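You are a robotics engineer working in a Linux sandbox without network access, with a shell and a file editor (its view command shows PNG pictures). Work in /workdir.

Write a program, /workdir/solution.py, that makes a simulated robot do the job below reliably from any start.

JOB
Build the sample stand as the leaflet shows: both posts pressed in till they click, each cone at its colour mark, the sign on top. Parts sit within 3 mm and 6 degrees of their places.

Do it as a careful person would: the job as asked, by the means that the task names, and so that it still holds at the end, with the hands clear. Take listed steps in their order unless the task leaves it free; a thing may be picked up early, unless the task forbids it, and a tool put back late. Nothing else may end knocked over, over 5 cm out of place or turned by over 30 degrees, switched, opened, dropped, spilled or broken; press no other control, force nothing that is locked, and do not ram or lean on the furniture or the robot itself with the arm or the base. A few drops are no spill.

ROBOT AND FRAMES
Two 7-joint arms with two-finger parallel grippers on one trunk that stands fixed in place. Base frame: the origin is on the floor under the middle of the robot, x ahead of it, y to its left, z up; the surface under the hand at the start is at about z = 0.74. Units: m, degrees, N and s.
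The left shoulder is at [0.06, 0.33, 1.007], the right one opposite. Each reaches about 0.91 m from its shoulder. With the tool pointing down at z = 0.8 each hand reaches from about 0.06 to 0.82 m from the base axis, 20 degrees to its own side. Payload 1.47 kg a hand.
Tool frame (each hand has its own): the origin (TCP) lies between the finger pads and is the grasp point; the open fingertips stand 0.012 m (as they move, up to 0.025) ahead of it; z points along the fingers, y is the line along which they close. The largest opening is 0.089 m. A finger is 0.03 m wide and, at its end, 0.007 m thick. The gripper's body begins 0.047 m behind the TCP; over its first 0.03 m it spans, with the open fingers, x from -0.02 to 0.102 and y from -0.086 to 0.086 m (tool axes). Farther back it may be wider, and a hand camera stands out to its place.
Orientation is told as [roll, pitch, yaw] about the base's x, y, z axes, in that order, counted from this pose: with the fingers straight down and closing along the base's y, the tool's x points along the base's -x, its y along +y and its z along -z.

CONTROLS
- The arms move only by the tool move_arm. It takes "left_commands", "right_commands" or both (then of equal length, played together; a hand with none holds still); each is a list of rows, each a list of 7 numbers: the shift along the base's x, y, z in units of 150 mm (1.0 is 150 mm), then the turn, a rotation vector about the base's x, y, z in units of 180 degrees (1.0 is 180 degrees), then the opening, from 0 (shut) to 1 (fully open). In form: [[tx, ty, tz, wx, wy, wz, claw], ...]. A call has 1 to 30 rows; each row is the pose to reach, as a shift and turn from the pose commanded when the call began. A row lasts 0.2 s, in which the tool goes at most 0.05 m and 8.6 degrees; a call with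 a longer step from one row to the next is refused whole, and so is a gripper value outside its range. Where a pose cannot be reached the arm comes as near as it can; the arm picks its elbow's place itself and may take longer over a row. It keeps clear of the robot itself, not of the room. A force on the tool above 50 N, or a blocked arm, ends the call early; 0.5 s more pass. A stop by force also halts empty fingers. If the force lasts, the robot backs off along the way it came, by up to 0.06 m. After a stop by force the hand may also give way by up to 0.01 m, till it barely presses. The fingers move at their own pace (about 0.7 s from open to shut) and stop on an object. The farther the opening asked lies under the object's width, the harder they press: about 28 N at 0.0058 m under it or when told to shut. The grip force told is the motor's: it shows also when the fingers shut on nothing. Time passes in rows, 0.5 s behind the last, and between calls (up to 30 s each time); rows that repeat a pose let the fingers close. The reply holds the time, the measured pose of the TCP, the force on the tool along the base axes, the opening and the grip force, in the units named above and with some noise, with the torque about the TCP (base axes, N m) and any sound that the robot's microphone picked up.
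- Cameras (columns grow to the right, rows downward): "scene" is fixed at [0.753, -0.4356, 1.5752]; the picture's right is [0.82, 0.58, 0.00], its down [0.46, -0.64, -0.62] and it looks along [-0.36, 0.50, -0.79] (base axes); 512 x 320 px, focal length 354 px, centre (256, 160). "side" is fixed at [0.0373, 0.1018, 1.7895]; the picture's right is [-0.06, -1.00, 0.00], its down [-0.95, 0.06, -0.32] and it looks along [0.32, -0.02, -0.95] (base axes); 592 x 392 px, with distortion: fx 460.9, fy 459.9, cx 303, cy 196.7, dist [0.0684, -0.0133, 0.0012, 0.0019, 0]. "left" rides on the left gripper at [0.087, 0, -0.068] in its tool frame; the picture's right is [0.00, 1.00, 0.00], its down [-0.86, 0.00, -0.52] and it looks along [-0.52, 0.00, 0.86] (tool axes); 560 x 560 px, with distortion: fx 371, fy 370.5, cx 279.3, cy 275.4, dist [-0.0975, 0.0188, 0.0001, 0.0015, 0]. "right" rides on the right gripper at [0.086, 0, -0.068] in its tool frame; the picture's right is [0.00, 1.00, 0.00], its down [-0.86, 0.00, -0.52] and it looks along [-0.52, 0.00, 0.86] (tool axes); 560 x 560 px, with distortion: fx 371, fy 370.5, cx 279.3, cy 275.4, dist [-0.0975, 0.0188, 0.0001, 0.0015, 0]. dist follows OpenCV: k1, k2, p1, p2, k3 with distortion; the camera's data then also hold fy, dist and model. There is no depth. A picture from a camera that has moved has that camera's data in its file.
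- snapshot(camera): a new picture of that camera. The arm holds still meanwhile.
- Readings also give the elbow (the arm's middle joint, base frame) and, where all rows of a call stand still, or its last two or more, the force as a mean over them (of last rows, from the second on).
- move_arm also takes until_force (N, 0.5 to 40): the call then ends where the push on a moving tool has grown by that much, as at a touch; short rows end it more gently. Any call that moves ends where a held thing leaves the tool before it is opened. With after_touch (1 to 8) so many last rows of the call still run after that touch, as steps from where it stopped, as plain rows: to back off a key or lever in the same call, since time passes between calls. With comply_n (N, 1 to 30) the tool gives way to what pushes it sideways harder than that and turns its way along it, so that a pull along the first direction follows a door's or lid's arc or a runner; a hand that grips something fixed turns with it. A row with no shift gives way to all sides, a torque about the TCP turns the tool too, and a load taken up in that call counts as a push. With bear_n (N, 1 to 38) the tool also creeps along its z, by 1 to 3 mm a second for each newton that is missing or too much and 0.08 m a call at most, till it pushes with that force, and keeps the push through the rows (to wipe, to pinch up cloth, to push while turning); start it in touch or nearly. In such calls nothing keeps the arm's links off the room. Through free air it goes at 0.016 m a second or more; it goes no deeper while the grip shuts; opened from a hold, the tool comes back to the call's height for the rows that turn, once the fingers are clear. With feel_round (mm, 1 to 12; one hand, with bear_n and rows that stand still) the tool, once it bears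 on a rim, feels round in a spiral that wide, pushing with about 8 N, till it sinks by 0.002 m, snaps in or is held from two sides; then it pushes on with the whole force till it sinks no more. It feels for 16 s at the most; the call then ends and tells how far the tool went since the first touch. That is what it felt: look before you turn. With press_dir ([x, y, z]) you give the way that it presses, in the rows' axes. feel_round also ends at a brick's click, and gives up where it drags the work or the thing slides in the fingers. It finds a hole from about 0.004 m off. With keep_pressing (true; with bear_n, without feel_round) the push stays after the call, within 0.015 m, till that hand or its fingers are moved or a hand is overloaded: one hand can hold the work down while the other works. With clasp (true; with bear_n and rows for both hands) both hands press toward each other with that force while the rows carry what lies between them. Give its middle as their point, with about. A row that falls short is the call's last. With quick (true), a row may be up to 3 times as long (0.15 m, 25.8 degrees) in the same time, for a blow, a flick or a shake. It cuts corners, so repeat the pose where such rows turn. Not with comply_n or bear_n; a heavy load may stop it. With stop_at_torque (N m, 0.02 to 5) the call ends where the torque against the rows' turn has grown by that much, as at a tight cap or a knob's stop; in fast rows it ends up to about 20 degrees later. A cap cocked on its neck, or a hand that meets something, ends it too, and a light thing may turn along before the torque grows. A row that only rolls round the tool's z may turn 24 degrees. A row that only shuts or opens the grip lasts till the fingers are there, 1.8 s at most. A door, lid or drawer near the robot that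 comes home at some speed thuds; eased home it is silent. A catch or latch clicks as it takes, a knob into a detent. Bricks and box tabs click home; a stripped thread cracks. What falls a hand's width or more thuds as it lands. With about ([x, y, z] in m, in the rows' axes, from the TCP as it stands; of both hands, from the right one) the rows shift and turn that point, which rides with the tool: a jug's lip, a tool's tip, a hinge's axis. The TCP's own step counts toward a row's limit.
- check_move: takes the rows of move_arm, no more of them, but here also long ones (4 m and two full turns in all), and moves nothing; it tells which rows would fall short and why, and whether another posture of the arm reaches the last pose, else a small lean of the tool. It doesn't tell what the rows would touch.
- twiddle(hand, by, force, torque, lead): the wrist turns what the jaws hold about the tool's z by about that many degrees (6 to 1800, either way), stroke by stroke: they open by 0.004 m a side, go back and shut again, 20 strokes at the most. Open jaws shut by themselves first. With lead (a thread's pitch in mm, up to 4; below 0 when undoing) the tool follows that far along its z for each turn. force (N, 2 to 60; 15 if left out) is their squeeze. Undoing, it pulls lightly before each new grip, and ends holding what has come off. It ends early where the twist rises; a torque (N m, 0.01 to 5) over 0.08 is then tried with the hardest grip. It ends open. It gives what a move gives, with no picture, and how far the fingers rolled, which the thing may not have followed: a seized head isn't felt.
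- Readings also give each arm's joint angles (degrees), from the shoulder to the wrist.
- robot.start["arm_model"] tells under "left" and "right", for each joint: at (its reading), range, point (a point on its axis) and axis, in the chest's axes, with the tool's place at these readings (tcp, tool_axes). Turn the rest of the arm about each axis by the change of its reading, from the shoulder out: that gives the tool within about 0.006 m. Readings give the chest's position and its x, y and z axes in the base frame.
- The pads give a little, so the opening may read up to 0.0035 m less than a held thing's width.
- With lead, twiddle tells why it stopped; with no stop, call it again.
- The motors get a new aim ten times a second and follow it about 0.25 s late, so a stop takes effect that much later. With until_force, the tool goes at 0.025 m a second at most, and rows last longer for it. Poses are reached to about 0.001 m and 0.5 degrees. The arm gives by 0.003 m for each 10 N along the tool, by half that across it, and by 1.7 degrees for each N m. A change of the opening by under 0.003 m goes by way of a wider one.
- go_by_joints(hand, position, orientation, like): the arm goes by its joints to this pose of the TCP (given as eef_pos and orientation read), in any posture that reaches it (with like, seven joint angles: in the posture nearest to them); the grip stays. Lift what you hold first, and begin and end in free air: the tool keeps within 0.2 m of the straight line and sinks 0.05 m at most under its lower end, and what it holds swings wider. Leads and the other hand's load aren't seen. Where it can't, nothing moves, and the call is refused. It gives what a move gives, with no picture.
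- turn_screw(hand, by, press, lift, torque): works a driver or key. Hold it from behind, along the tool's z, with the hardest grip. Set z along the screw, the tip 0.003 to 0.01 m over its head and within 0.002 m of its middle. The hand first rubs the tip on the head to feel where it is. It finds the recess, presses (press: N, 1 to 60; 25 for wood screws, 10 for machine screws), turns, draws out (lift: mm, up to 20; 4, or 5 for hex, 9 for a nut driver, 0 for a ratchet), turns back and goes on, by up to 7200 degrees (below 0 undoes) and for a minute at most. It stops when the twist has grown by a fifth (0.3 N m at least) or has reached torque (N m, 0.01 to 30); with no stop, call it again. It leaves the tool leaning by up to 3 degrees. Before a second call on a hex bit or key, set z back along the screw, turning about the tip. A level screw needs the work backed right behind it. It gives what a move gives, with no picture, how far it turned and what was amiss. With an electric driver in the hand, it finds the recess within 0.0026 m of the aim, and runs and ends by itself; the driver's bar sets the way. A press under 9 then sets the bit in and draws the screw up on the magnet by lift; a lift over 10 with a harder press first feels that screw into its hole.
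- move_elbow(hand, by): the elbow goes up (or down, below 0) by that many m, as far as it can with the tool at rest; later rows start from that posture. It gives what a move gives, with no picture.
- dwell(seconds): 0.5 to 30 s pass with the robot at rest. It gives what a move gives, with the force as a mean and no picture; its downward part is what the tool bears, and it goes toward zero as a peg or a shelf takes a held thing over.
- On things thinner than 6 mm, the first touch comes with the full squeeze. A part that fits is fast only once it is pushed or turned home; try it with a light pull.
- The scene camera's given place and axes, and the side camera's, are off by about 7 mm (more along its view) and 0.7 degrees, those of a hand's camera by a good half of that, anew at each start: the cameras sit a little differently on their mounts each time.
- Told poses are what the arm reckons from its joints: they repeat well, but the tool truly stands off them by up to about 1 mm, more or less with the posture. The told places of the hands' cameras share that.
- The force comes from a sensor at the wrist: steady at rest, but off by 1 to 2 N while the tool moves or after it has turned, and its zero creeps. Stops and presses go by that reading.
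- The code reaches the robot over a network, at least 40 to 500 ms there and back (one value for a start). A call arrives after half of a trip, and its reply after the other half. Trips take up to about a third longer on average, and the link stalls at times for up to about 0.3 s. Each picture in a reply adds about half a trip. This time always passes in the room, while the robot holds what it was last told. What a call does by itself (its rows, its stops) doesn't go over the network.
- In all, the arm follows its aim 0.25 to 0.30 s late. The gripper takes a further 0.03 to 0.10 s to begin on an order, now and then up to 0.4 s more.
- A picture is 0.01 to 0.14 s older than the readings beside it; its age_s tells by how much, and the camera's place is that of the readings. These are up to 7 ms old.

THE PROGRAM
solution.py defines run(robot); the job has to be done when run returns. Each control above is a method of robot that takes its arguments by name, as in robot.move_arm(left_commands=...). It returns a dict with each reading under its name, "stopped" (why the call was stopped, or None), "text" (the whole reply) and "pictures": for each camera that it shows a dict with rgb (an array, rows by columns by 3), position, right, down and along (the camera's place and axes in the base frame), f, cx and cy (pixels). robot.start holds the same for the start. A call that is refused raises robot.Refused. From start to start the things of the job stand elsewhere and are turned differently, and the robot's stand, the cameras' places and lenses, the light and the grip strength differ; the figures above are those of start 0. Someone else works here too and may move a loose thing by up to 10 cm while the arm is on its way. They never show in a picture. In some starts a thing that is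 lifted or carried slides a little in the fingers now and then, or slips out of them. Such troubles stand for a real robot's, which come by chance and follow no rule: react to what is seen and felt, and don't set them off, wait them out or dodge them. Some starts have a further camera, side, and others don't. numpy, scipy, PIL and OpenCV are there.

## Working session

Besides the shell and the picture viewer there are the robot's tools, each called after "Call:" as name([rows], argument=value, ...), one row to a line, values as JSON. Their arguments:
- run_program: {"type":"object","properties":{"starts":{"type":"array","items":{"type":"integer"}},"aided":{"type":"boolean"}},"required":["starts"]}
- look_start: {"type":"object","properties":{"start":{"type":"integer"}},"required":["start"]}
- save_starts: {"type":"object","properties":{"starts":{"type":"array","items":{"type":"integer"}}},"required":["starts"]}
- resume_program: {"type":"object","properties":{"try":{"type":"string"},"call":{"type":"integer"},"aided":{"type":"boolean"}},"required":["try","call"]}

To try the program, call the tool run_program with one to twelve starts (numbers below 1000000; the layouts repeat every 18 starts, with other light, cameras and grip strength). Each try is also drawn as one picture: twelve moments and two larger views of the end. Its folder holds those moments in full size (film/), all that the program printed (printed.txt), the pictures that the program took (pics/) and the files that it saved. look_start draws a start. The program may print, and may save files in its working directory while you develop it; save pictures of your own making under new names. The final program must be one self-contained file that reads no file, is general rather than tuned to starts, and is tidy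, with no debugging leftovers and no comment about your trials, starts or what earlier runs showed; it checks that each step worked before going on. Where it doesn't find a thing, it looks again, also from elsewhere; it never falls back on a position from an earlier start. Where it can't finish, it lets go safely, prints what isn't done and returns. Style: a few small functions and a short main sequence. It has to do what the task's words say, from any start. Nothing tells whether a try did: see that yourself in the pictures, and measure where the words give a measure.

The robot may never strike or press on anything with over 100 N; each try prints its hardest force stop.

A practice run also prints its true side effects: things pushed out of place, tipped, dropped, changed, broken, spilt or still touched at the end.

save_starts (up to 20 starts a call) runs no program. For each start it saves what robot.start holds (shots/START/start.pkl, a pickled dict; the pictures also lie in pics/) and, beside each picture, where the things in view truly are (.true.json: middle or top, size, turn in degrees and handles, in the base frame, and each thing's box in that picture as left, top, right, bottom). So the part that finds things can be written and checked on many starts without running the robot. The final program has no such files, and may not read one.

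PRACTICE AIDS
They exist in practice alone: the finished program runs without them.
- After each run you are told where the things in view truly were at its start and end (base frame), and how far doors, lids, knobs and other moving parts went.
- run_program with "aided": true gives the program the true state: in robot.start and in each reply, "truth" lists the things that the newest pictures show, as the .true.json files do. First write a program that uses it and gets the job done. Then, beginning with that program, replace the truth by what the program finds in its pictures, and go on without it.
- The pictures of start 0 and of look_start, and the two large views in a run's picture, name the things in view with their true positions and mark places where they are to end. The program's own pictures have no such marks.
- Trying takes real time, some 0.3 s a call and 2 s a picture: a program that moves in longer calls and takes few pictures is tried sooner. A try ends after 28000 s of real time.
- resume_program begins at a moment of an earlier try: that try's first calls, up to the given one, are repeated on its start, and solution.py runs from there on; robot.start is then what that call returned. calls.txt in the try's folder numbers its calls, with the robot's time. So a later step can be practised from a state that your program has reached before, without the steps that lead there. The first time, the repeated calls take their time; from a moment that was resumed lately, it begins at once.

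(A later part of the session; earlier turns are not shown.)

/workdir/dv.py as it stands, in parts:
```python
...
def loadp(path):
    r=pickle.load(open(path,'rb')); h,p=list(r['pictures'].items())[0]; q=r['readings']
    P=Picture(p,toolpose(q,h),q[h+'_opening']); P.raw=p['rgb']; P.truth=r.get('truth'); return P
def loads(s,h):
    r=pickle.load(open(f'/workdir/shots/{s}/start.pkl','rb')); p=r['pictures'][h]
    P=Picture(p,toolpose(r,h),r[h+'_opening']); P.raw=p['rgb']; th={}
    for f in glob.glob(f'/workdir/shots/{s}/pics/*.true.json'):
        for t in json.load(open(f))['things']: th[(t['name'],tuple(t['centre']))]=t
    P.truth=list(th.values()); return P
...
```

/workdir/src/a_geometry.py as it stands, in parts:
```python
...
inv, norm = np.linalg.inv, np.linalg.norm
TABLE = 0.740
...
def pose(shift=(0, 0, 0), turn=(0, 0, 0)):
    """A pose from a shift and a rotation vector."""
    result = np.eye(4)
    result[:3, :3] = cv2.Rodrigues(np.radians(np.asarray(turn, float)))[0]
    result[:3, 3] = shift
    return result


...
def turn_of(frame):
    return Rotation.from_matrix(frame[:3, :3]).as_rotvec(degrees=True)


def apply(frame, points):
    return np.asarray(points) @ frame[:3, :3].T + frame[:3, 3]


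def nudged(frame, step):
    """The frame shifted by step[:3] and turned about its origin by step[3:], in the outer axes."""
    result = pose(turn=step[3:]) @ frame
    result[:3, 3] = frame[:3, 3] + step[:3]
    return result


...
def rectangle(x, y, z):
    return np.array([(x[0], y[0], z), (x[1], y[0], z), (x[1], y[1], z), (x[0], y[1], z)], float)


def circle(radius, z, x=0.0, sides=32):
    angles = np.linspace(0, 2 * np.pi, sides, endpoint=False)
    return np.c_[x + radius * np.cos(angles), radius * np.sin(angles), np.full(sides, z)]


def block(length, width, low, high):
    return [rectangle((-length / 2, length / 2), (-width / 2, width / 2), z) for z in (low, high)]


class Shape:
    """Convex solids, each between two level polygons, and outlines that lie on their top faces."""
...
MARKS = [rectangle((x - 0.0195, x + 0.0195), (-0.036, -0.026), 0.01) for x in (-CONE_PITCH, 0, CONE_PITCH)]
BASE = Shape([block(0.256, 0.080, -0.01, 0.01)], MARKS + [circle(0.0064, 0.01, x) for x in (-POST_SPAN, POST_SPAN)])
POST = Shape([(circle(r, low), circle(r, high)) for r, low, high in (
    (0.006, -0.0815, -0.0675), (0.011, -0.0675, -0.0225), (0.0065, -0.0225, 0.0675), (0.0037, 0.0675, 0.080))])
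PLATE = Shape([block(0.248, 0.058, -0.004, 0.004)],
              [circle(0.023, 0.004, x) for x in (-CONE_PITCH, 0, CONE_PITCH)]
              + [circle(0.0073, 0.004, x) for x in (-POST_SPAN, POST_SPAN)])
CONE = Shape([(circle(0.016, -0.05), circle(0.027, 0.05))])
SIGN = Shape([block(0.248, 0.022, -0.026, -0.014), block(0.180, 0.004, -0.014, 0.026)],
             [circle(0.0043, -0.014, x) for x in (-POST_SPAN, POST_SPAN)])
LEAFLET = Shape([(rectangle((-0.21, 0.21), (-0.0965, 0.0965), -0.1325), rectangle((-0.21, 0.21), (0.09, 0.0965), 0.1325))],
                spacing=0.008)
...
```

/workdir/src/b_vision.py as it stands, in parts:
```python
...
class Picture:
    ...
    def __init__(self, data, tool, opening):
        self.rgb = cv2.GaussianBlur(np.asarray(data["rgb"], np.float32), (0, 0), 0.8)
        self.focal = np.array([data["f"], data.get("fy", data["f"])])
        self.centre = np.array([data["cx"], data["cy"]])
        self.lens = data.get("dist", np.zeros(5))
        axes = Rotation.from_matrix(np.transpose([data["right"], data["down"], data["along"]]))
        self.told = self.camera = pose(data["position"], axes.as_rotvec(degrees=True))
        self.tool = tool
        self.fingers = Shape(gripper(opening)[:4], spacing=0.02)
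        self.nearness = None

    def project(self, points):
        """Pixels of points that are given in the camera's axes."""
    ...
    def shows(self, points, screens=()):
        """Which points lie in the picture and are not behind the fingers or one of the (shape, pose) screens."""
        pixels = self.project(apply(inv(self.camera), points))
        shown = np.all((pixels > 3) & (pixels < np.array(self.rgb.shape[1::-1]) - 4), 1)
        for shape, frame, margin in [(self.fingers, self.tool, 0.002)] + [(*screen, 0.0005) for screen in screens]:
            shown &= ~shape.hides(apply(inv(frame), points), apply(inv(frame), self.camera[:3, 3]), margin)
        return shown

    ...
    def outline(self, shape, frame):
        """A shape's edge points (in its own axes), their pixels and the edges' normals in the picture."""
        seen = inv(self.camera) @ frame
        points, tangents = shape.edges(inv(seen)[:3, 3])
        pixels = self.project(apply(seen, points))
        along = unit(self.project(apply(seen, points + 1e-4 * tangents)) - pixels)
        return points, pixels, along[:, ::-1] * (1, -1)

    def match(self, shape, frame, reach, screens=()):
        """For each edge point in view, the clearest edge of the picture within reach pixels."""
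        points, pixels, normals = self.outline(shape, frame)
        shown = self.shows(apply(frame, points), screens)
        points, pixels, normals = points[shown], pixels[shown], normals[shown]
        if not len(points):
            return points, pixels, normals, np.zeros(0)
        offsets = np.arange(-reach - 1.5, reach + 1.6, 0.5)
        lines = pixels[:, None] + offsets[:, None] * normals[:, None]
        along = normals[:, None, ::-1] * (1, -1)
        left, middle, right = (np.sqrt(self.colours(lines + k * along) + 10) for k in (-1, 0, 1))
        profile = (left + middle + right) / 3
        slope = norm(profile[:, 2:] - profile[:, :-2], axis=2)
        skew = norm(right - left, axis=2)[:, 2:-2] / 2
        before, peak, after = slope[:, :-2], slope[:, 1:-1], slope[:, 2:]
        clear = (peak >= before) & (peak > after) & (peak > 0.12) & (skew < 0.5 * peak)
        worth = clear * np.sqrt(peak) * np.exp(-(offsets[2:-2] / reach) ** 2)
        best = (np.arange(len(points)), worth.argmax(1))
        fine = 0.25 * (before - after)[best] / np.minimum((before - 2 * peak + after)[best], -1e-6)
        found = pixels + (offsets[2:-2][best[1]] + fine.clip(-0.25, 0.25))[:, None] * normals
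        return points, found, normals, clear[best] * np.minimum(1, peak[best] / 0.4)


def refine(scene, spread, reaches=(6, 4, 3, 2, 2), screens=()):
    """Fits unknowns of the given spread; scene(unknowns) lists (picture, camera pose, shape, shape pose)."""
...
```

View /workdir/v/a.png

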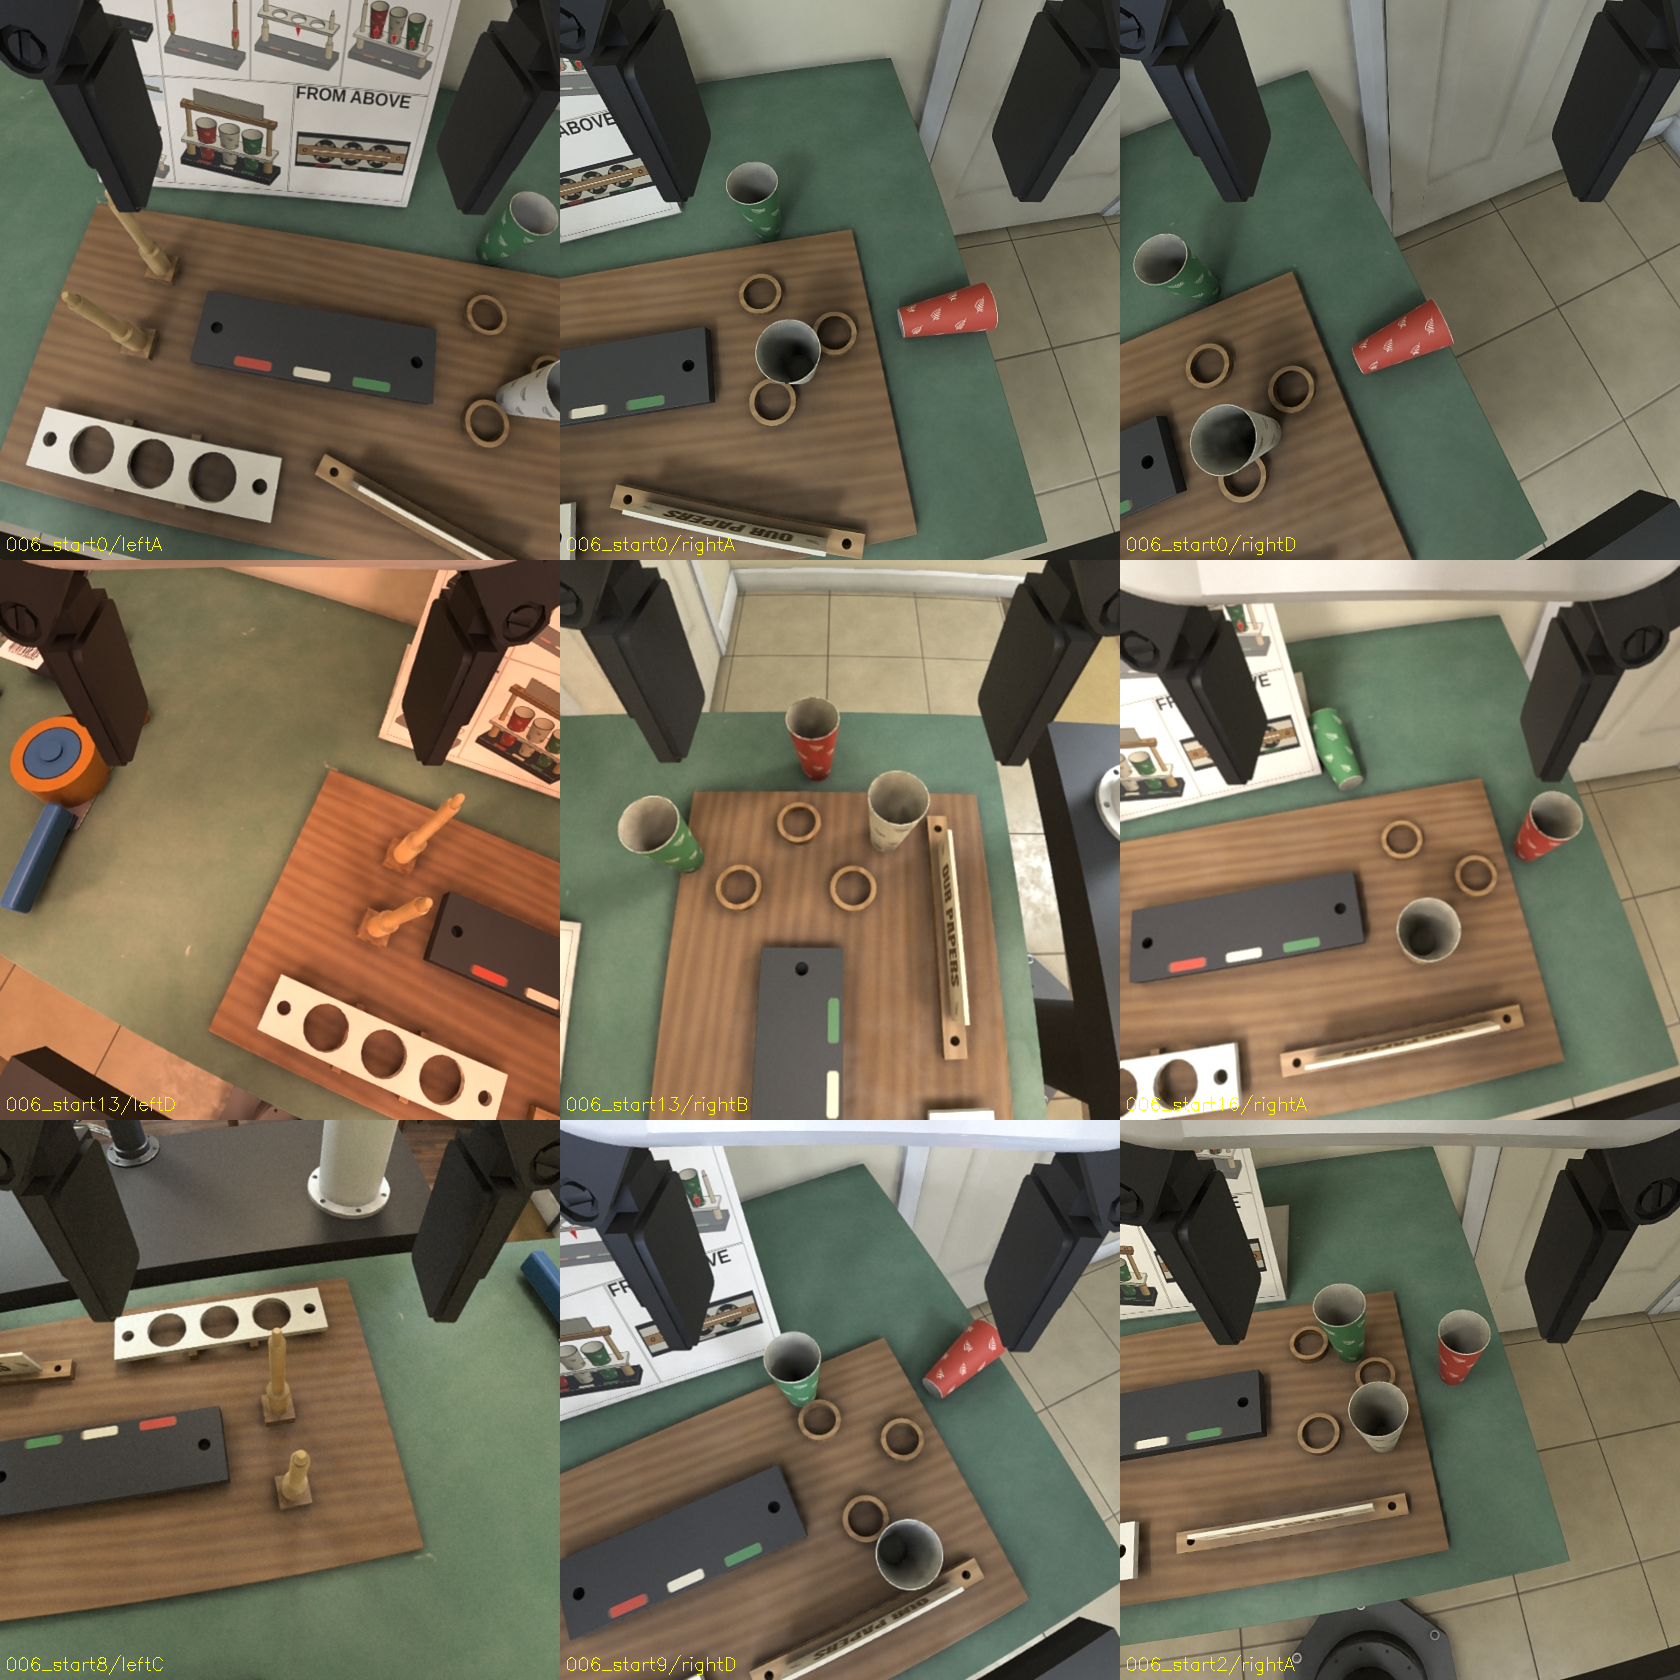

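```bash
cd /workdir; python3 - <<'E'
s=open('src/a_geometry.py').read()
s=s.replace("CONE = Shape([(circle(0.016, -0.05), circle(0.027, 0.05))])","CONE = Shape([(circle(0.0163, -0.05), circle(0.0275, 0.05))])")
s=s.replace("block(0.180, 0.004, -0.014, 0.026)","block(0.180, 0.0043, -0.014, 0.026)").replace("circle(0.0043, -0.014, x)","circle(0.004, -0.014, x)")
s=s.replace("circle(0.0073, 0.004, x)","circle(0.007, 0.004, x)").replace("circle(0.0064, 0.01, x)","circle(0.0063, 0.01, x)")
s=s.replace("rectangle((-0.21, 0.21), (0.09, 0.0965), 0.1325)","rectangle((-0.21, 0.21), (0.064, 0.066), 0.1325)")
open('src/a_geometry.py','w').write(s)
s=open('src/b_vision.py').read()
s=s.replace("        self.nearness = None\n","        self.maps = {}\n")
s=s.replace('''    def match(self, shape''','''    def nearness(self, blur):
        """For 8 directions, how near each pixel is to an edge across that direction, less the clutter around."""
        if blur not in self.maps:
            tone = 60 * np.sqrt(self.rgb + 10)
            dx, dy = cv2.Sobel(tone, -1, 1, 0), cv2.Sobel(tone, -1, 0, 1)
            edges = cv2.Canny(np.int16(dx), np.int16(dy), 40, 80, L2gradient=True) > 0
            doubled = np.sum((dx + 1j * dy) ** 2, 2)
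            maps = []
            for k in range(8):
                aligned = edges & (abs(np.angle(doubled * np.exp(-1j * k * np.pi / 4))) < 0.65)
                near = np.exp(-(cv2.distanceTransform(np.uint8(~aligned), cv2.DIST_L2, 3) / blur) ** 2)
                maps.append(np.pad(near - 0.6 * cv2.blur(near, (51, 51)), 1))
            self.maps[blur] = np.array(maps)
        return self.maps[blur]

    def search(self, shape, frames, shifts, blur):
        """The best of the shifts for each frame, as (score, pose), with the best score first."""
        maps, results = self.nearness(blur), []
        for frame in frames:
            points, _, normals = self.outline(shape, frame)
            some = np.linspace(0, len(points) - 1, 64).astype(int)
            directions = np.rint(np.arctan2(normals[some, 1], normals[some, 0]) * 8 / np.pi).astype(int) % 8
            seen = apply(inv(self.camera) @ frame, points[some]) + (shifts @ self.camera[:3, :3])[:, None]
            pixels = np.rint(self.project(seen) + 1).astype(int).clip(0, np.array(maps.shape[:0:-1]) - 1)
            scores = maps[directions, pixels[..., 1], pixels[..., 0]].mean(1)
            results.append((scores.max(), pose(shifts[scores.argmax()]) @ frame))
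        return sorted(results, key=lambda result: -result[0])

    def match(self, shape''')
s+='''

def fit(picture, shape, frame, spread, screens=(), reaches=(6, 4, 3, 2, 2)):
    """The shape's pose near this frame, the share of its edges that the picture bears out, and how many it shows."""
    step, share, count = refine(lambda step: [(picture, picture.camera, shape, nudged(frame, step))], spread, reaches, screens)
    return nudged(frame, step), share, count


def grid(reach, count, axes=np.eye(3)[:2]):
    return np.array(list(product(np.linspace(-reach, reach, count), repeat=len(axes)))) @ axes


def sweep(picture, shape, rest, yaws, tries):
    """Likely poses of a shape that rests anywhere on the table in view, at one of these yaws."""
    cells = np.array(list(product(np.arange(0.2, 0.85, 0.08), np.arange(-0.6, 0.6, 0.08), [TABLE + 0.008])))
    near = norm(cells - picture.camera[:3, 3], axis=1) < 0.75
    in_view = np.any([picture.shows(cells + corner) for corner in grid(0.03, 2)], 0)
    frames = [pose(cell, (0, 0, yaw)) @ rest for cell in cells[near & in_view] for yaw in yaws]
    likely = []
    for _, frame in picture.search(shape, frames, grid(0.036, 10 if len(yaws) > 1 else 19), 6):
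        if all(norm(frame[:3, 3] - other[:3, 3]) > 0.02 or norm(turn_of(frame @ inv(other))) > 25 for other in likely):
            likely.append(frame)
        if len(likely) == tries:
            break
    turns = np.arange(-6, 6.1, 1.5) if len(yaws) > 1 else [0]
    return [picture.search(shape, [nudged(frame, (0, 0, 0, 0, 0, turn)) for turn in turns], grid(0.009, 10), 2.5)[0][1]
            for frame in likely]
'''
open('src/b_vision.py','w').write(s)
E
cat > t4.py <<'E'
from dv import *
NAMES={'base':'slate stand base','plate':'white hole plate','sign':'header sign','post':'wooden post','cone':'cone','coneL':'cone','leaf':'stand leaflet'}
MODES={'base':(BASE,pose((0,0,.01)),range(0,360,8)),'plate':(PLATE,pose((0,0,.016)),range(0,180,6)),'sign':(SIGN,pose((0,0,.03)),range(0,180,6)),'post':(POST,pose((0,0,.0875)),[0]),'cone':(CONE,pose((0,0,.05)),[0]),'coneL':(CONE,pose((0,0,.016),(0,83.6,0)),range(0,360,12)),'leaf':(LEAFLET,pose((0,0,.1245)),range(-120,-59,4))}
for s in map(int,sys.argv[1:]):
  T=loads(s,'left').truth
  for v in ('leftA','rightA','leftD','rightB'):
    p=loadp(f'runs/006_start{s}/{v}.pkl'); line=f'{s} {v}: '
    T=T+[t for t in p.truth if not any(t['centre']==u['centre'] for u in T)]
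    for m,(sh,rest,yaws) in MODES.items():
        t0=time.time(); res=[]
        for f in sweep(p,sh,rest,list(yaws),8):
            f,q,n=fit(p,sh,f,[.006,.006,.004,1,1,3]); tot=len(p.outline(sh,f)[0])
            good=[t for t in T if NAMES[m] in t['name'] and norm(np.array(t['centre'])-f[:3,3])<0.025 and (t['tilt']>45)==(m=='coneL')]
            res.append((q,n/tot,tuple(good[0]['centre']) if good else None))
        want=[tuple(t['centre']) for t in T if NAMES[m] in t['name'] and (t['tilt']>45)==(m=='coneL') and p.shows(np.array([t['centre']]))[0]]
        tr=[max([r for r in res if r[2]==w] or [(0,0)])[:2] for w in want]
        fa=max([r[:2] for r in res if r[2] is None and r[1]>0.5] or [(0,0)])
        line+=f"{m} "+','.join(f'{a:.2f}/{b:.1f}' for a,b in tr)+f' F{fa[0]:.2f} ({time.time()-t0:.0f}s)| '
    print(line,flush=True)
E
(OMP_NUM_THREADS=1 OPENBLAS_NUM_THREADS=1 python3 t4.py 0 3 13 9 > v/o1.txt 2>&1 &  OMP_NUM_THREADS=1 OPENBLAS_NUM_THREADS=1 python3 t4.py 16 8 17 2 > v/o2.txt 2>&1; wait); cat v/o1.txt v/o2.txt
```

```text
0 leftA: base 0.91/1.0 F0.69 (2s)| plate 0.99/1.0 F0.51 (1s)| sign 0.00/0.0 F0.47 (2s)| post 0.70/1.0,0.65/0.7 F0.51 (0s)| cone 0.00/0.0,0.57/0.9 F0.56 (0s)| coneL  F0.61 (1s)| leaf 0.00/0.0 F0.34 (1s)| 
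0 rightA: base 0.00/0.0 F0.65 (2s)| plate  F0.41 (1s)| sign 0.89/1.0 F0.55 (2s)| post  F0.23 (0s)| cone 0.93/1.0,0.54/1.0 F0.66 (0s)| coneL 0.91/1.0 F0.50 (1s)| leaf  F0.30 (1s)| 
0 leftD: base 0.79/1.0 F0.47 (2s)| plate 0.95/1.0 F0.65 (1s)| sign  F0.45 (2s)| post 0.61/1.0,0.76/1.0 F0.26 (0s)| cone  F0.53 (0s)| coneL  F0.58 (1s)| leaf 0.99/0.4 F0.39 (1s)| 
0 rightB: base  F0.56 (2s)| plate  F0.52 (1s)| sign 0.00/0.0 F0.63 (1s)| post  F0.42 (0s)| cone 0.86/1.0,0.78/1.0 F0.65 (0s)| coneL 0.88/1.0 F0.54 (1s)| leaf  F0.26 (1s)| 
3 leftA: base 0.89/1.0 F0.69 (2s)| plate 0.94/1.0 F0.56 (1s)| sign 0.00/0.0 F0.44 (2s)| post 0.64/1.0,0.54/1.0 F0.26 (0s)| cone 0.00/0.0 F0.31 (0s)| coneL 0.68/0.9 F0.64 (1s)| leaf 0.00/0.0 F0.41 (1s)| 
3 rightA: base 0.78/0.8 F0.36 (2s)| plate  F0.50 (1s)| sign 0.00/0.0 F0.63 (2s)| post  F0.37 (0s)| cone 0.66/1.0,0.75/1.0 F0.41 (0s)| coneL 0.73/1.0 F0.58 (1s)| leaf  F0.32 (1s)| 
3 leftD: base 0.88/0.9 F0.41 (2s)| plate 0.74/0.9 F0.57 (1s)| sign  F0.46 (2s)| post 0.57/1.0,0.76/1.0 F0.26 (0s)| cone  F0.50 (0s)| coneL  F0.59 (1s)| leaf  F0.34 (1s)| 
3 rightB: base  F0.45 (2s)| plate  F0.50 (1s)| sign 0.00/0.0 F0.55 (1s)| post  F0.36 (0s)| cone 0.81/1.0,0.90/1.0 F0.55 (0s)| coneL 0.74/1.0 F0.55 (1s)| leaf  F0.17 (1s)| 
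13 leftA: base 0.92/1.0 F0.57 (2s)| plate 0.92/1.0 F0.38 (1s)| sign  F0.40 (2s)| post 0.65/1.0,0.59/1.0 F0.35 (0s)| cone  F0.47 (0s)| coneL  F0.84 (1s)| leaf  F0.33 (1s)| 
13 rightA: base 0.93/1.0 F0.53 (2s)| plate 0.00/0.0 F0.38 (1s)| sign 0.00/0.0 F0.47 (2s)| post  F0.44 (0s)| cone 0.75/1.0,0.87/1.0,0.83/1.0 F0.45 (0s)| coneL  F0.54 (1s)| leaf  F0.47 (1s)| 
13 leftD: base 0.00/0.0 F0.61 (2s)| plate 0.95/1.0 F0.68 (1s)| sign  F0.46 (2s)| post 0.73/1.0,0.69/1.0 F0.50 (0s)| cone  F0.64 (0s)| coneL  F0.54 (1s)| leaf  F0.23 (1s)| 
13 rightB: base 0.00/0.0 F0.52 (2s)| plate  F0.45 (1s)| sign 0.91/1.0 F0.63 (1s)| post  F0.30 (0s)| cone 0.81/1.0,0.86/1.0,0.76/1.0 F0.38 (0s)| coneL  F0.57 (1s)| leaf  F0.37 (1s)| 
9 leftA: base 0.81/0.7 F0.43 (2s)| plate 0.97/1.0 F0.61 (1s)| sign  F0.55 (2s)| post 0.85/1.0,0.83/1.0 F0.42 (0s)| cone  F0.44 (0s)| coneL  F0.68 (1s)| leaf  F0.31 (1s)| 
9 rightA: base 0.94/1.0 F0.41 (2s)| plate 0.91/0.7 F0.56 (1s)| sign 0.66/1.0 F0.36 (2s)| post  F0.28 (0s)| cone 0.90/1.0,0.73/1.0 F0.50 (0s)| coneL 0.77/1.0 F0.64 (1s)| leaf 0.00/0.0 F0.50 (1s)| 
9 leftD: base  F0.39 (2s)| plate  F0.34 (1s)| sign  F0.43 (1s)| post 0.75/1.0,0.82/1.0 F0.34 (0s)| cone  F0.45 (0s)| coneL  F0.65 (1s)| leaf  F0.27 (1s)| 
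9 rightB: base 0.00/0.0 F0.59 (2s)| plate  F0.44 (1s)| sign 0.00/0.0 F0.53 (1s)| post  F0.30 (0s)| cone 0.83/1.0,0.84/1.0 F0.45 (0s)| coneL 0.80/1.0 F0.53 (1s)| leaf  F0.26 (1s)| 
16 leftA: base 0.94/1.0 F0.52 (2s)| plate 0.99/1.0 F0.48 (1s)| sign 0.00/0.0 F0.46 (2s)| post 0.68/1.0,0.67/1.0 F0.32 (0s)| cone  F0.53 (0s)| coneL 0.46/0.8 F0.69 (1s)| leaf 0.00/0.0 F0.33 (1s)| 
16 rightA: base 0.82/1.0 F0.50 (2s)| plate  F0.53 (1s)| sign 0.69/1.0 F0.58 (2s)| post  F0.36 (0s)| cone 0.77/1.0,0.96/1.0 F0.39 (0s)| coneL 0.63/1.0 F0.43 (1s)| leaf  F0.23 (1s)| 
16 leftD: base 0.92/0.7 F0.50 (2s)| plate 0.90/0.7 F0.57 (1s)| sign  F0.43 (2s)| post 0.63/1.0,0.77/1.0 F0.38 (0s)| cone  F0.47 (0s)| coneL  F0.63 (1s)| leaf  F0.25 (1s)| 
16 rightB: base  F0.60 (2s)| plate  F0.45 (1s)| sign 0.43/1.0 F0.57 (1s)| post  F0.21 (0s)| cone 0.72/1.0,0.70/1.0 F0.63 (0s)| coneL 0.57/1.0 F0.53 (1s)| leaf  F0.19 (1s)| 
8 leftA: base 0.91/0.9 F0.69 (2s)| plate 0.98/1.0 F0.64 (1s)| sign  F0.58 (2s)| post 0.63/1.0,0.77/1.0 F0.48 (0s)| cone  F0.49 (0s)| coneL  F0.53 (1s)| leaf  F0.41 (1s)| 
8 rightA: base 0.93/1.0 F0.44 (2s)| plate 0.00/0.0 F0.52 (1s)| sign 0.93/1.0 F0.44 (2s)| post  F0.34 (0s)| cone 0.79/0.9,0.83/1.0,0.84/1.0 F0.34 (0s)| coneL  F0.54 (1s)| leaf 0.91/0.3 F0.30 (1s)| 
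8 leftD: base 0.00/0.0 F0.46 (2s)| plate 0.94/0.6 F0.40 (1s)| sign  F0.53 (2s)| post 0.70/1.0,0.80/1.0 F0.30 (0s)| cone  F0.41 (0s)| coneL  F0.51 (1s)| leaf  F0.21 (1s)| 
8 rightB: base 0.00/0.0 F0.63 (2s)| plate  F0.45 (1s)| sign 0.86/1.0 F0.55 (1s)| post  F0.32 (0s)| cone 0.85/1.0,0.91/1.0,0.73/1.0 F0.46 (0s)| coneL  F0.55 (1s)| leaf  F0.25 (1s)| 
17 leftA: base 0.83/1.0 F0.68 (2s)| plate 0.97/1.0 F0.43 (1s)| sign 0.00/0.0 F0.52 (2s)| post 0.80/1.0,0.84/1.0 F0.36 (0s)| cone  F0.47 (0s)| coneL  F0.57 (1s)| leaf  F0.30 (1s)| 
17 rightA: base 0.89/1.0 F0.46 (2s)| plate  F0.63 (1s)| sign 0.68/1.0 F0.59 (2s)| post  F0.29 (0s)| cone 0.85/1.0,0.68/1.0 F0.53 (0s)| coneL 0.91/1.0 F0.48 (1s)| leaf  F0.30 (1s)| 
17 leftD: base 0.93/0.8 F0.70 (2s)| plate 0.82/0.7 F0.39 (1s)| sign  F0.67 (2s)| post 0.65/1.0,0.84/1.0 F0.37 (0s)| cone  F0.48 (0s)| coneL  F0.71 (1s)| leaf  F0.23 (1s)| 
17 rightB: base  F0.43 (2s)| plate  F0.32 (1s)| sign 0.00/0.0 F0.63 (1s)| post  F0.54 (0s)| cone 0.86/1.0,0.69/1.0 F0.33 (0s)| coneL 0.93/1.0 F0.58 (1s)| leaf  F0.27 (1s)| 
2 leftA: base 0.95/1.0 F0.42 (2s)| plate 0.99/1.0 F0.64 (1s)| sign 0.90/1.0 F0.48 (2s)| post 0.49/0.6,0.62/0.8 F0.29 (0s)| cone 0.00/0.0 F0.67 (0s)| coneL  F0.69 (1s)| leaf 0.00/0.0 F0.46 (1s)| 
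2 rightA: base 0.93/0.7 F0.52 (2s)| plate  F0.26 (1s)| sign 0.91/1.0 F0.88 (2s)| post  F0.39 (0s)| cone 0.97/1.0,0.86/1.0,0.83/1.0 F0.66 (0s)| coneL  F0.51 (1s)| leaf  F0.32 (1s)| 
2 leftD: base 0.94/1.0 F0.57 (2s)| plate 0.99/1.0 F0.63 (1s)| sign 0.00/0.0 F0.54 (1s)| post 0.58/1.0,0.65/1.0 F0.41 (0s)| cone  F0.42 (0s)| coneL  F0.70 (1s)| leaf  F0.39 (1s)| 
2 rightB: base  F0.56 (2s)| plate  F0.42 (1s)| sign 0.00/0.0 F0.65 (1s)| post  F0.58 (0s)| cone 0.93/1.0,1.00/1.0,0.94/1.0 F0.64 (0s)| coneL  F0.59 (1s)| leaf  F0.39 (1s)| 
```

```bash
cd /workdir; ls; cat src/a_geometry.py; cat src/b_vision.py
```

```text
dv.py
lib0.py
m4.pkl
mont.py
pics
runs
shots
solution.py
src
start0
t1.py
t2.py
t3.py
t4.py
tab.py
tl.py
v
"""Builds the sample stand: posts into the base, then the hole plate, the cones and the sign.

Every part is found by fitting its known shape to the edges in the hand cameras' pictures.
Poses are 4 x 4 matrices; lengths are in m and angles in degrees.
"""
from collections import namedtuple
from itertools import product

import cv2
import numpy as np
from scipy.optimize import least_squares
from scipy.spatial.transform import Rotation

inv, norm = np.linalg.inv, np.linalg.norm

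TABLE = 0.740
BOARD = TABLE + 0.012
FULL_OPENING = 0.0888


# ---------------------------------------------------------------- poses

def pose(shift=(0, 0, 0), turn=(0, 0, 0)):
    """A pose from a shift and a rotation vector."""
    result = np.eye(4)
    result[:3, :3] = cv2.Rodrigues(np.radians(np.asarray(turn, float)))[0]
    result[:3, 3] = shift
    return result


def yawed(angle):
    return pose(turn=(0, 0, angle))


def turn_of(frame):
    return Rotation.from_matrix(frame[:3, :3]).as_rotvec(degrees=True)


def apply(frame, points):
    return np.asarray(points) @ frame[:3, :3].T + frame[:3, 3]


def nudged(frame, step):
    """The frame shifted by step[:3] and turned about its origin by step[3:], in the outer axes."""
    result = pose(turn=step[3:]) @ frame
    result[:3, 3] = frame[:3, 3] + step[:3]
    return result


def raised(frame, height):
    return pose((0, 0, height)) @ frame


def tilt_of(frame):
    """The angle between the frame's z axis and the vertical, up or down."""
    return np.degrees(np.arccos(min(1, abs(frame[2, 2]))))


def unit(vectors):
    return vectors / np.maximum(norm(vectors, axis=-1, keepdims=True), 1e-12)


# ---------------------------------------------------------------- shapes

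def rectangle(x, y, z):
    return np.array([(x[0], y[0], z), (x[1], y[0], z), (x[1], y[1], z), (x[0], y[1], z)], float)


def circle(radius, z, x=0.0, sides=32):
    angles = np.linspace(0, 2 * np.pi, sides, endpoint=False)
    return np.c_[x + radius * np.cos(angles), radius * np.sin(angles), np.full(sides, z)]


def block(length, width, low, high):
    return [rectangle((-length / 2, length / 2), (-width / 2, width / 2), z) for z in (low, high)]


class Shape:
    """Convex solids, each between two level polygons, and outlines that lie on their top faces."""

    def __init__(self, solids, outlines=(), spacing=0.003):
        self.planes, lines, up = [], [], np.array([0, 0, 1.0])
        for low, high in solids:
            sides = unit(np.cross(np.roll(low, -1, 0) - low, high - low))
            offsets = np.r_[np.sum(sides * low, 1), -low[0, 2], high[0, 2]]
            self.planes.append((np.vstack([sides, -up, up]), offsets))
            for i, side in enumerate(sides):
                j = (i + 1) % len(sides)
                lines += [(low[i], low[j], side, -up, True), (high[i], high[j], side, up, True),
                          (low[j], high[j], side, sides[j], len(sides) == 4)]
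        for ring in outlines:
            lines += [(a, b, up, up, True) for a, b in zip(ring, np.roll(ring, -1, 0))]
        samples, length = [], 0.0
        for a, b, *faces in lines:
            count = np.floor((length + norm(b - a)) / spacing) - np.floor(length / spacing)
            length += norm(b - a)
            samples += [(a + (b - a) * (k + 0.5) / count, unit(b - a), *faces) for k in range(int(count))]
        self.points, self.tangents, self.face_a, self.face_b, self.sharp = map(np.array, zip(*samples))

    def distance(self, points):
        """How far the points lie outside the shape, at least; below zero inside."""
        return np.min([(points @ normals.T - offsets).max(-1) for normals, offsets in self.planes], 0)

    def hides(self, points, eye, margin=-0.0004):
        """Which of the points the shape hides from the eye."""
        hidden = np.zeros(len(points), bool)
        for normals, offsets in self.planes:
            rate = (eye - points) @ normals.T + 1e-12
            crossing = (offsets + margin - points @ normals.T) / rate
            hidden |= np.where(rate < 0, crossing, 0).max(1).clip(0) < np.where(rate > 0, crossing, 1).min(1).clip(None, 1)
        return hidden

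    def edges(self, eye):
        """Points on the edges that the eye sees, and the edges' directions there."""
        front_a, front_b = (np.sum(face * (eye - self.points), 1) > 0 for face in (self.face_a, self.face_b))
        shown = np.flatnonzero((front_a != front_b) | (front_a & self.sharp))
        if len(self.planes) > 1:
            shown = shown[~self.hides(self.points[shown], eye)]
        return self.points[shown], self.tangents[shown]


POST_SPAN, CONE_PITCH = 0.108, 0.062
MARKS = [rectangle((x - 0.0195, x + 0.0195), (-0.036, -0.026), 0.01) for x in (-CONE_PITCH, 0, CONE_PITCH)]
BASE = Shape([block(0.256, 0.080, -0.01, 0.01)], MARKS + [circle(0.0063, 0.01, x) for x in (-POST_SPAN, POST_SPAN)])
POST = Shape([(circle(r, low), circle(r, high)) for r, low, high in (
    (0.006, -0.0815, -0.0675), (0.011, -0.0675, -0.0225), (0.0065, -0.0225, 0.0675), (0.0037, 0.0675, 0.080))])
PLATE = Shape([block(0.248, 0.058, -0.004, 0.004)],
              [circle(0.023, 0.004, x) for x in (-CONE_PITCH, 0, CONE_PITCH)]
              + [circle(0.007, 0.004, x) for x in (-POST_SPAN, POST_SPAN)])
CONE = Shape([(circle(0.0163, -0.05), circle(0.0275, 0.05))])
SIGN = Shape([block(0.248, 0.022, -0.026, -0.014), block(0.180, 0.0043, -0.014, 0.026)],
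             [circle(0.004, -0.014, x) for x in (-POST_SPAN, POST_SPAN)])
LEAFLET = Shape([(rectangle((-0.21, 0.21), (-0.0965, 0.0965), -0.1325), rectangle((-0.21, 0.21), (0.064, 0.066), 0.1325))],
                spacing=0.008)


def fingertip(opening):
    """How far the fingertips stand ahead of the TCP."""
    return np.sqrt(0.055 ** 2 - (opening / 2 - 0.009) ** 2) - 0.030


def gripper(opening):
    """The hand's solids in its tool frame: fingers and their links, body and camera."""
    tip, solids = fingertip(opening), []
    for side in (-1, 1):
        def section(half_width, thickness, z):
            return rectangle((-half_width, half_width), sorted((side * opening / 2, side * (opening / 2 + thickness))), z)
        solids += [(section(0.015, 0.015, tip - 0.035), section(0.015, 0.007, tip)),
                   (section(0.02, 0.045, -0.06), section(0.017, 0.03, tip - 0.035))]
    solids += [block(0.04, 0.16, -0.077, -0.05), block(0.08, 0.11, -0.30, -0.07),
               [rectangle((0.02, 0.102), (-0.025, 0.025), z) for z in (-0.11, -0.05)]]
    return solids


# ---------------------------------------------------------------- seeing

class Picture:
    """A hand camera's picture, with the camera's told pose and the hand's own outline."""

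    def __init__(self, data, tool, opening):
        self.rgb = cv2.GaussianBlur(np.asarray(data["rgb"], np.float32), (0, 0), 0.8)
        self.focal = np.array([data["f"], data.get("fy", data["f"])])
        self.centre = np.array([data["cx"], data["cy"]])
        self.lens = data.get("dist", np.zeros(5))
        axes = Rotation.from_matrix(np.transpose([data["right"], data["down"], data["along"]]))
        self.told = self.camera = pose(data["position"], axes.as_rotvec(degrees=True))
        self.tool = tool
        self.fingers = Shape(gripper(opening)[:4], spacing=0.02)
        self.maps = {}

    def project(self, points):
        """Pixels of points that are given in the camera's axes."""
        depth = np.maximum(points[..., 2], 1e-3)
        x, y = points[..., 0] / depth, points[..., 1] / depth
        k1, k2, p1, p2, _ = self.lens
        r2 = np.minimum(x * x + y * y, 2)
        radial = 1 + r2 * (k1 + k2 * r2)
        bent = np.stack([x * radial + 2 * p1 * x * y + p2 * (r2 + 2 * x * x),
                         y * radial + 2 * p2 * x * y + p1 * (r2 + 2 * y * y)], -1)
        return bent * self.focal + self.centre

    def shows(self, points, screens=()):
        """Which points lie in the picture and are not behind the fingers or one of the (shape, pose) screens."""
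        pixels = self.project(apply(inv(self.camera), points))
        shown = np.all((pixels > 3) & (pixels < np.array(self.rgb.shape[1::-1]) - 4), 1)
        for shape, frame, margin in [(self.fingers, self.tool, 0.002)] + [(*screen, 0.0005) for screen in screens]:
            shown &= ~shape.hides(apply(inv(frame), points), apply(inv(frame), self.camera[:3, 3]), margin)
        return shown

    def colours(self, pixels):
        grid = np.float32(pixels).reshape(len(pixels), -1, 2)
        found = cv2.remap(self.rgb, grid, None, cv2.INTER_LINEAR, borderMode=cv2.BORDER_REPLICATE)
        return found.reshape(*pixels.shape[:-1], 3)

    def outline(self, shape, frame):
        """A shape's edge points (in its own axes), their pixels and the edges' normals in the picture."""
        seen = inv(self.camera) @ frame
        points, tangents = shape.edges(inv(seen)[:3, 3])
        pixels = self.project(apply(seen, points))
        along = unit(self.project(apply(seen, points + 1e-4 * tangents)) - pixels)
        return points, pixels, along[:, ::-1] * (1, -1)

    def nearness(self, blur):
        """For 8 directions, how near each pixel is to an edge across that direction, less the clutter around."""
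        if blur not in self.maps:
            tone = 60 * np.sqrt(self.rgb + 10)
            dx, dy = cv2.Sobel(tone, -1, 1, 0), cv2.Sobel(tone, -1, 0, 1)
            edges = cv2.Canny(np.int16(dx), np.int16(dy), 40, 80, L2gradient=True) > 0
            doubled = np.sum((dx + 1j * dy) ** 2, 2)
            maps = []
            for k in range(8):
                aligned = edges & (abs(np.angle(doubled * np.exp(-1j * k * np.pi / 4))) < 0.65)
                near = np.exp(-(cv2.distanceTransform(np.uint8(~aligned), cv2.DIST_L2, 3) / blur) ** 2)
                maps.append(np.pad(near - 0.6 * cv2.blur(near, (51, 51)), 1))
            self.maps[blur] = np.array(maps)
        return self.maps[blur]

    def search(self, shape, frames, shifts, blur):
        """The best of the shifts for each frame, as (score, pose), with the best score first."""
        maps, results = self.nearness(blur), []
        for frame in frames:
            points, _, normals = self.outline(shape, frame)
            some = np.linspace(0, len(points) - 1, 64).astype(int)
            directions = np.rint(np.arctan2(normals[some, 1], normals[some, 0]) * 8 / np.pi).astype(int) % 8
            seen = apply(inv(self.camera) @ frame, points[some]) + (shifts @ self.camera[:3, :3])[:, None]
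            pixels = np.rint(self.project(seen) + 1).astype(int).clip(0, np.array(maps.shape[:0:-1]) - 1)
            scores = maps[directions, pixels[..., 1], pixels[..., 0]].mean(1)
            results.append((scores.max(), pose(shifts[scores.argmax()]) @ frame))
        return sorted(results, key=lambda result: -result[0])

    def match(self, shape, frame, reach, screens=()):
        """For each edge point in view, the clearest edge of the picture within reach pixels."""
        points, pixels, normals = self.outline(shape, frame)
        shown = self.shows(apply(frame, points), screens)
        points, pixels, normals = points[shown], pixels[shown], normals[shown]
        if not len(points):
            return points, pixels, normals, np.zeros(0)
        offsets = np.arange(-reach - 1.5, reach + 1.6, 0.5)
        lines = pixels[:, None] + offsets[:, None] * normals[:, None]
        along = normals[:, None, ::-1] * (1, -1)
        left, middle, right = (np.sqrt(self.colours(lines + k * along) + 10) for k in (-1, 0, 1))
        profile = (left + middle + right) / 3
        slope = norm(profile[:, 2:] - profile[:, :-2], axis=2)
        skew = norm(right - left, axis=2)[:, 2:-2] / 2
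        before, peak, after = slope[:, :-2], slope[:, 1:-1], slope[:, 2:]
        clear = (peak >= before) & (peak > after) & (peak > 0.12) & (skew < 0.5 * peak)
        worth = clear * np.sqrt(peak) * np.exp(-(offsets[2:-2] / reach) ** 2)
        best = (np.arange(len(points)), worth.argmax(1))
        fine = 0.25 * (before - after)[best] / np.minimum((before - 2 * peak + after)[best], -1e-6)
        found = pixels + (offsets[2:-2][best[1]] + fine.clip(-0.25, 0.25))[:, None] * normals
        return points, found, normals, clear[best] * np.minimum(1, peak[best] / 0.4)


def refine(scene, spread, reaches=(6, 4, 3, 2, 2), screens=()):
    """Fits unknowns of the given spread; scene(unknowns) lists (picture, camera pose, shape, shape pose)."""
    spread = np.asarray(spread, float)
    unknown = np.zeros(len(spread))
    for reach in reaches:
        matches = []
        for picture, picture.camera, shape, frame in scene(unknown * spread):
            matches.append(picture.match(shape, frame, reach, screens))

        def misfit(guess):
            errors = [np.sum((picture.project(apply(inv(camera) @ frame, points)) - found) * normals, 1)
                      for (picture, camera, _, frame), (points, found, normals, _) in zip(scene(guess * spread), matches)]
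            return np.concatenate(errors)

        strength = np.concatenate([match[3] for match in matches])
        for _ in range(3):
            errors = misfit(unknown)
            slopes = np.transpose([(misfit(unknown + step) - errors) / 1e-3 for step in 1e-3 * np.eye(len(spread))])
            weights = strength / (1 + (errors / (0.25 * reach)) ** 2) ** 2
            unknown -= np.linalg.solve(slopes.T * weights @ slopes + np.eye(len(spread)), slopes.T * weights @ errors + unknown)
    return unknown * spread, np.sum(strength * (abs(misfit(unknown)) < 1)) / max(len(strength), 1), len(strength)


def fit(picture, shape, frame, spread, screens=(), reaches=(6, 4, 3, 2, 2)):
    """The shape's pose near this frame, the share of its edges that the picture bears out, and how many it shows."""
    step, share, count = refine(lambda step: [(picture, picture.camera, shape, nudged(frame, step))], spread, reaches, screens)
    return nudged(frame, step), share, count


def grid(reach, count, axes=np.eye(3)[:2]):
    return np.array(list(product(np.linspace(-reach, reach, count), repeat=len(axes)))) @ axes


def sweep(picture, shape, rest, yaws, tries):
    """Likely poses of a shape that rests anywhere on the table in view, at one of these yaws."""
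    cells = np.array(list(product(np.arange(0.2, 0.85, 0.08), np.arange(-0.6, 0.6, 0.08), [TABLE + 0.008])))
    near = norm(cells - picture.camera[:3, 3], axis=1) < 0.75
    in_view = np.any([picture.shows(cells + corner) for corner in grid(0.03, 2)], 0)
    frames = [pose(cell, (0, 0, yaw)) @ rest for cell in cells[near & in_view] for yaw in yaws]
    likely = []
    for _, frame in picture.search(shape, frames, grid(0.036, 10 if len(yaws) > 1 else 19), 6):
        if all(norm(frame[:3, 3] - other[:3, 3]) > 0.02 or norm(turn_of(frame @ inv(other))) > 25 for other in likely):
            likely.append(frame)
        if len(likely) == tries:
            break
    turns = np.arange(-6, 6.1, 1.5) if len(yaws) > 1 else [0]
    return [picture.search(shape, [nudged(frame, (0, 0, 0, 0, 0, turn)) for turn in turns], grid(0.009, 10), 2.5)[0][1]
            for frame in likely]
```

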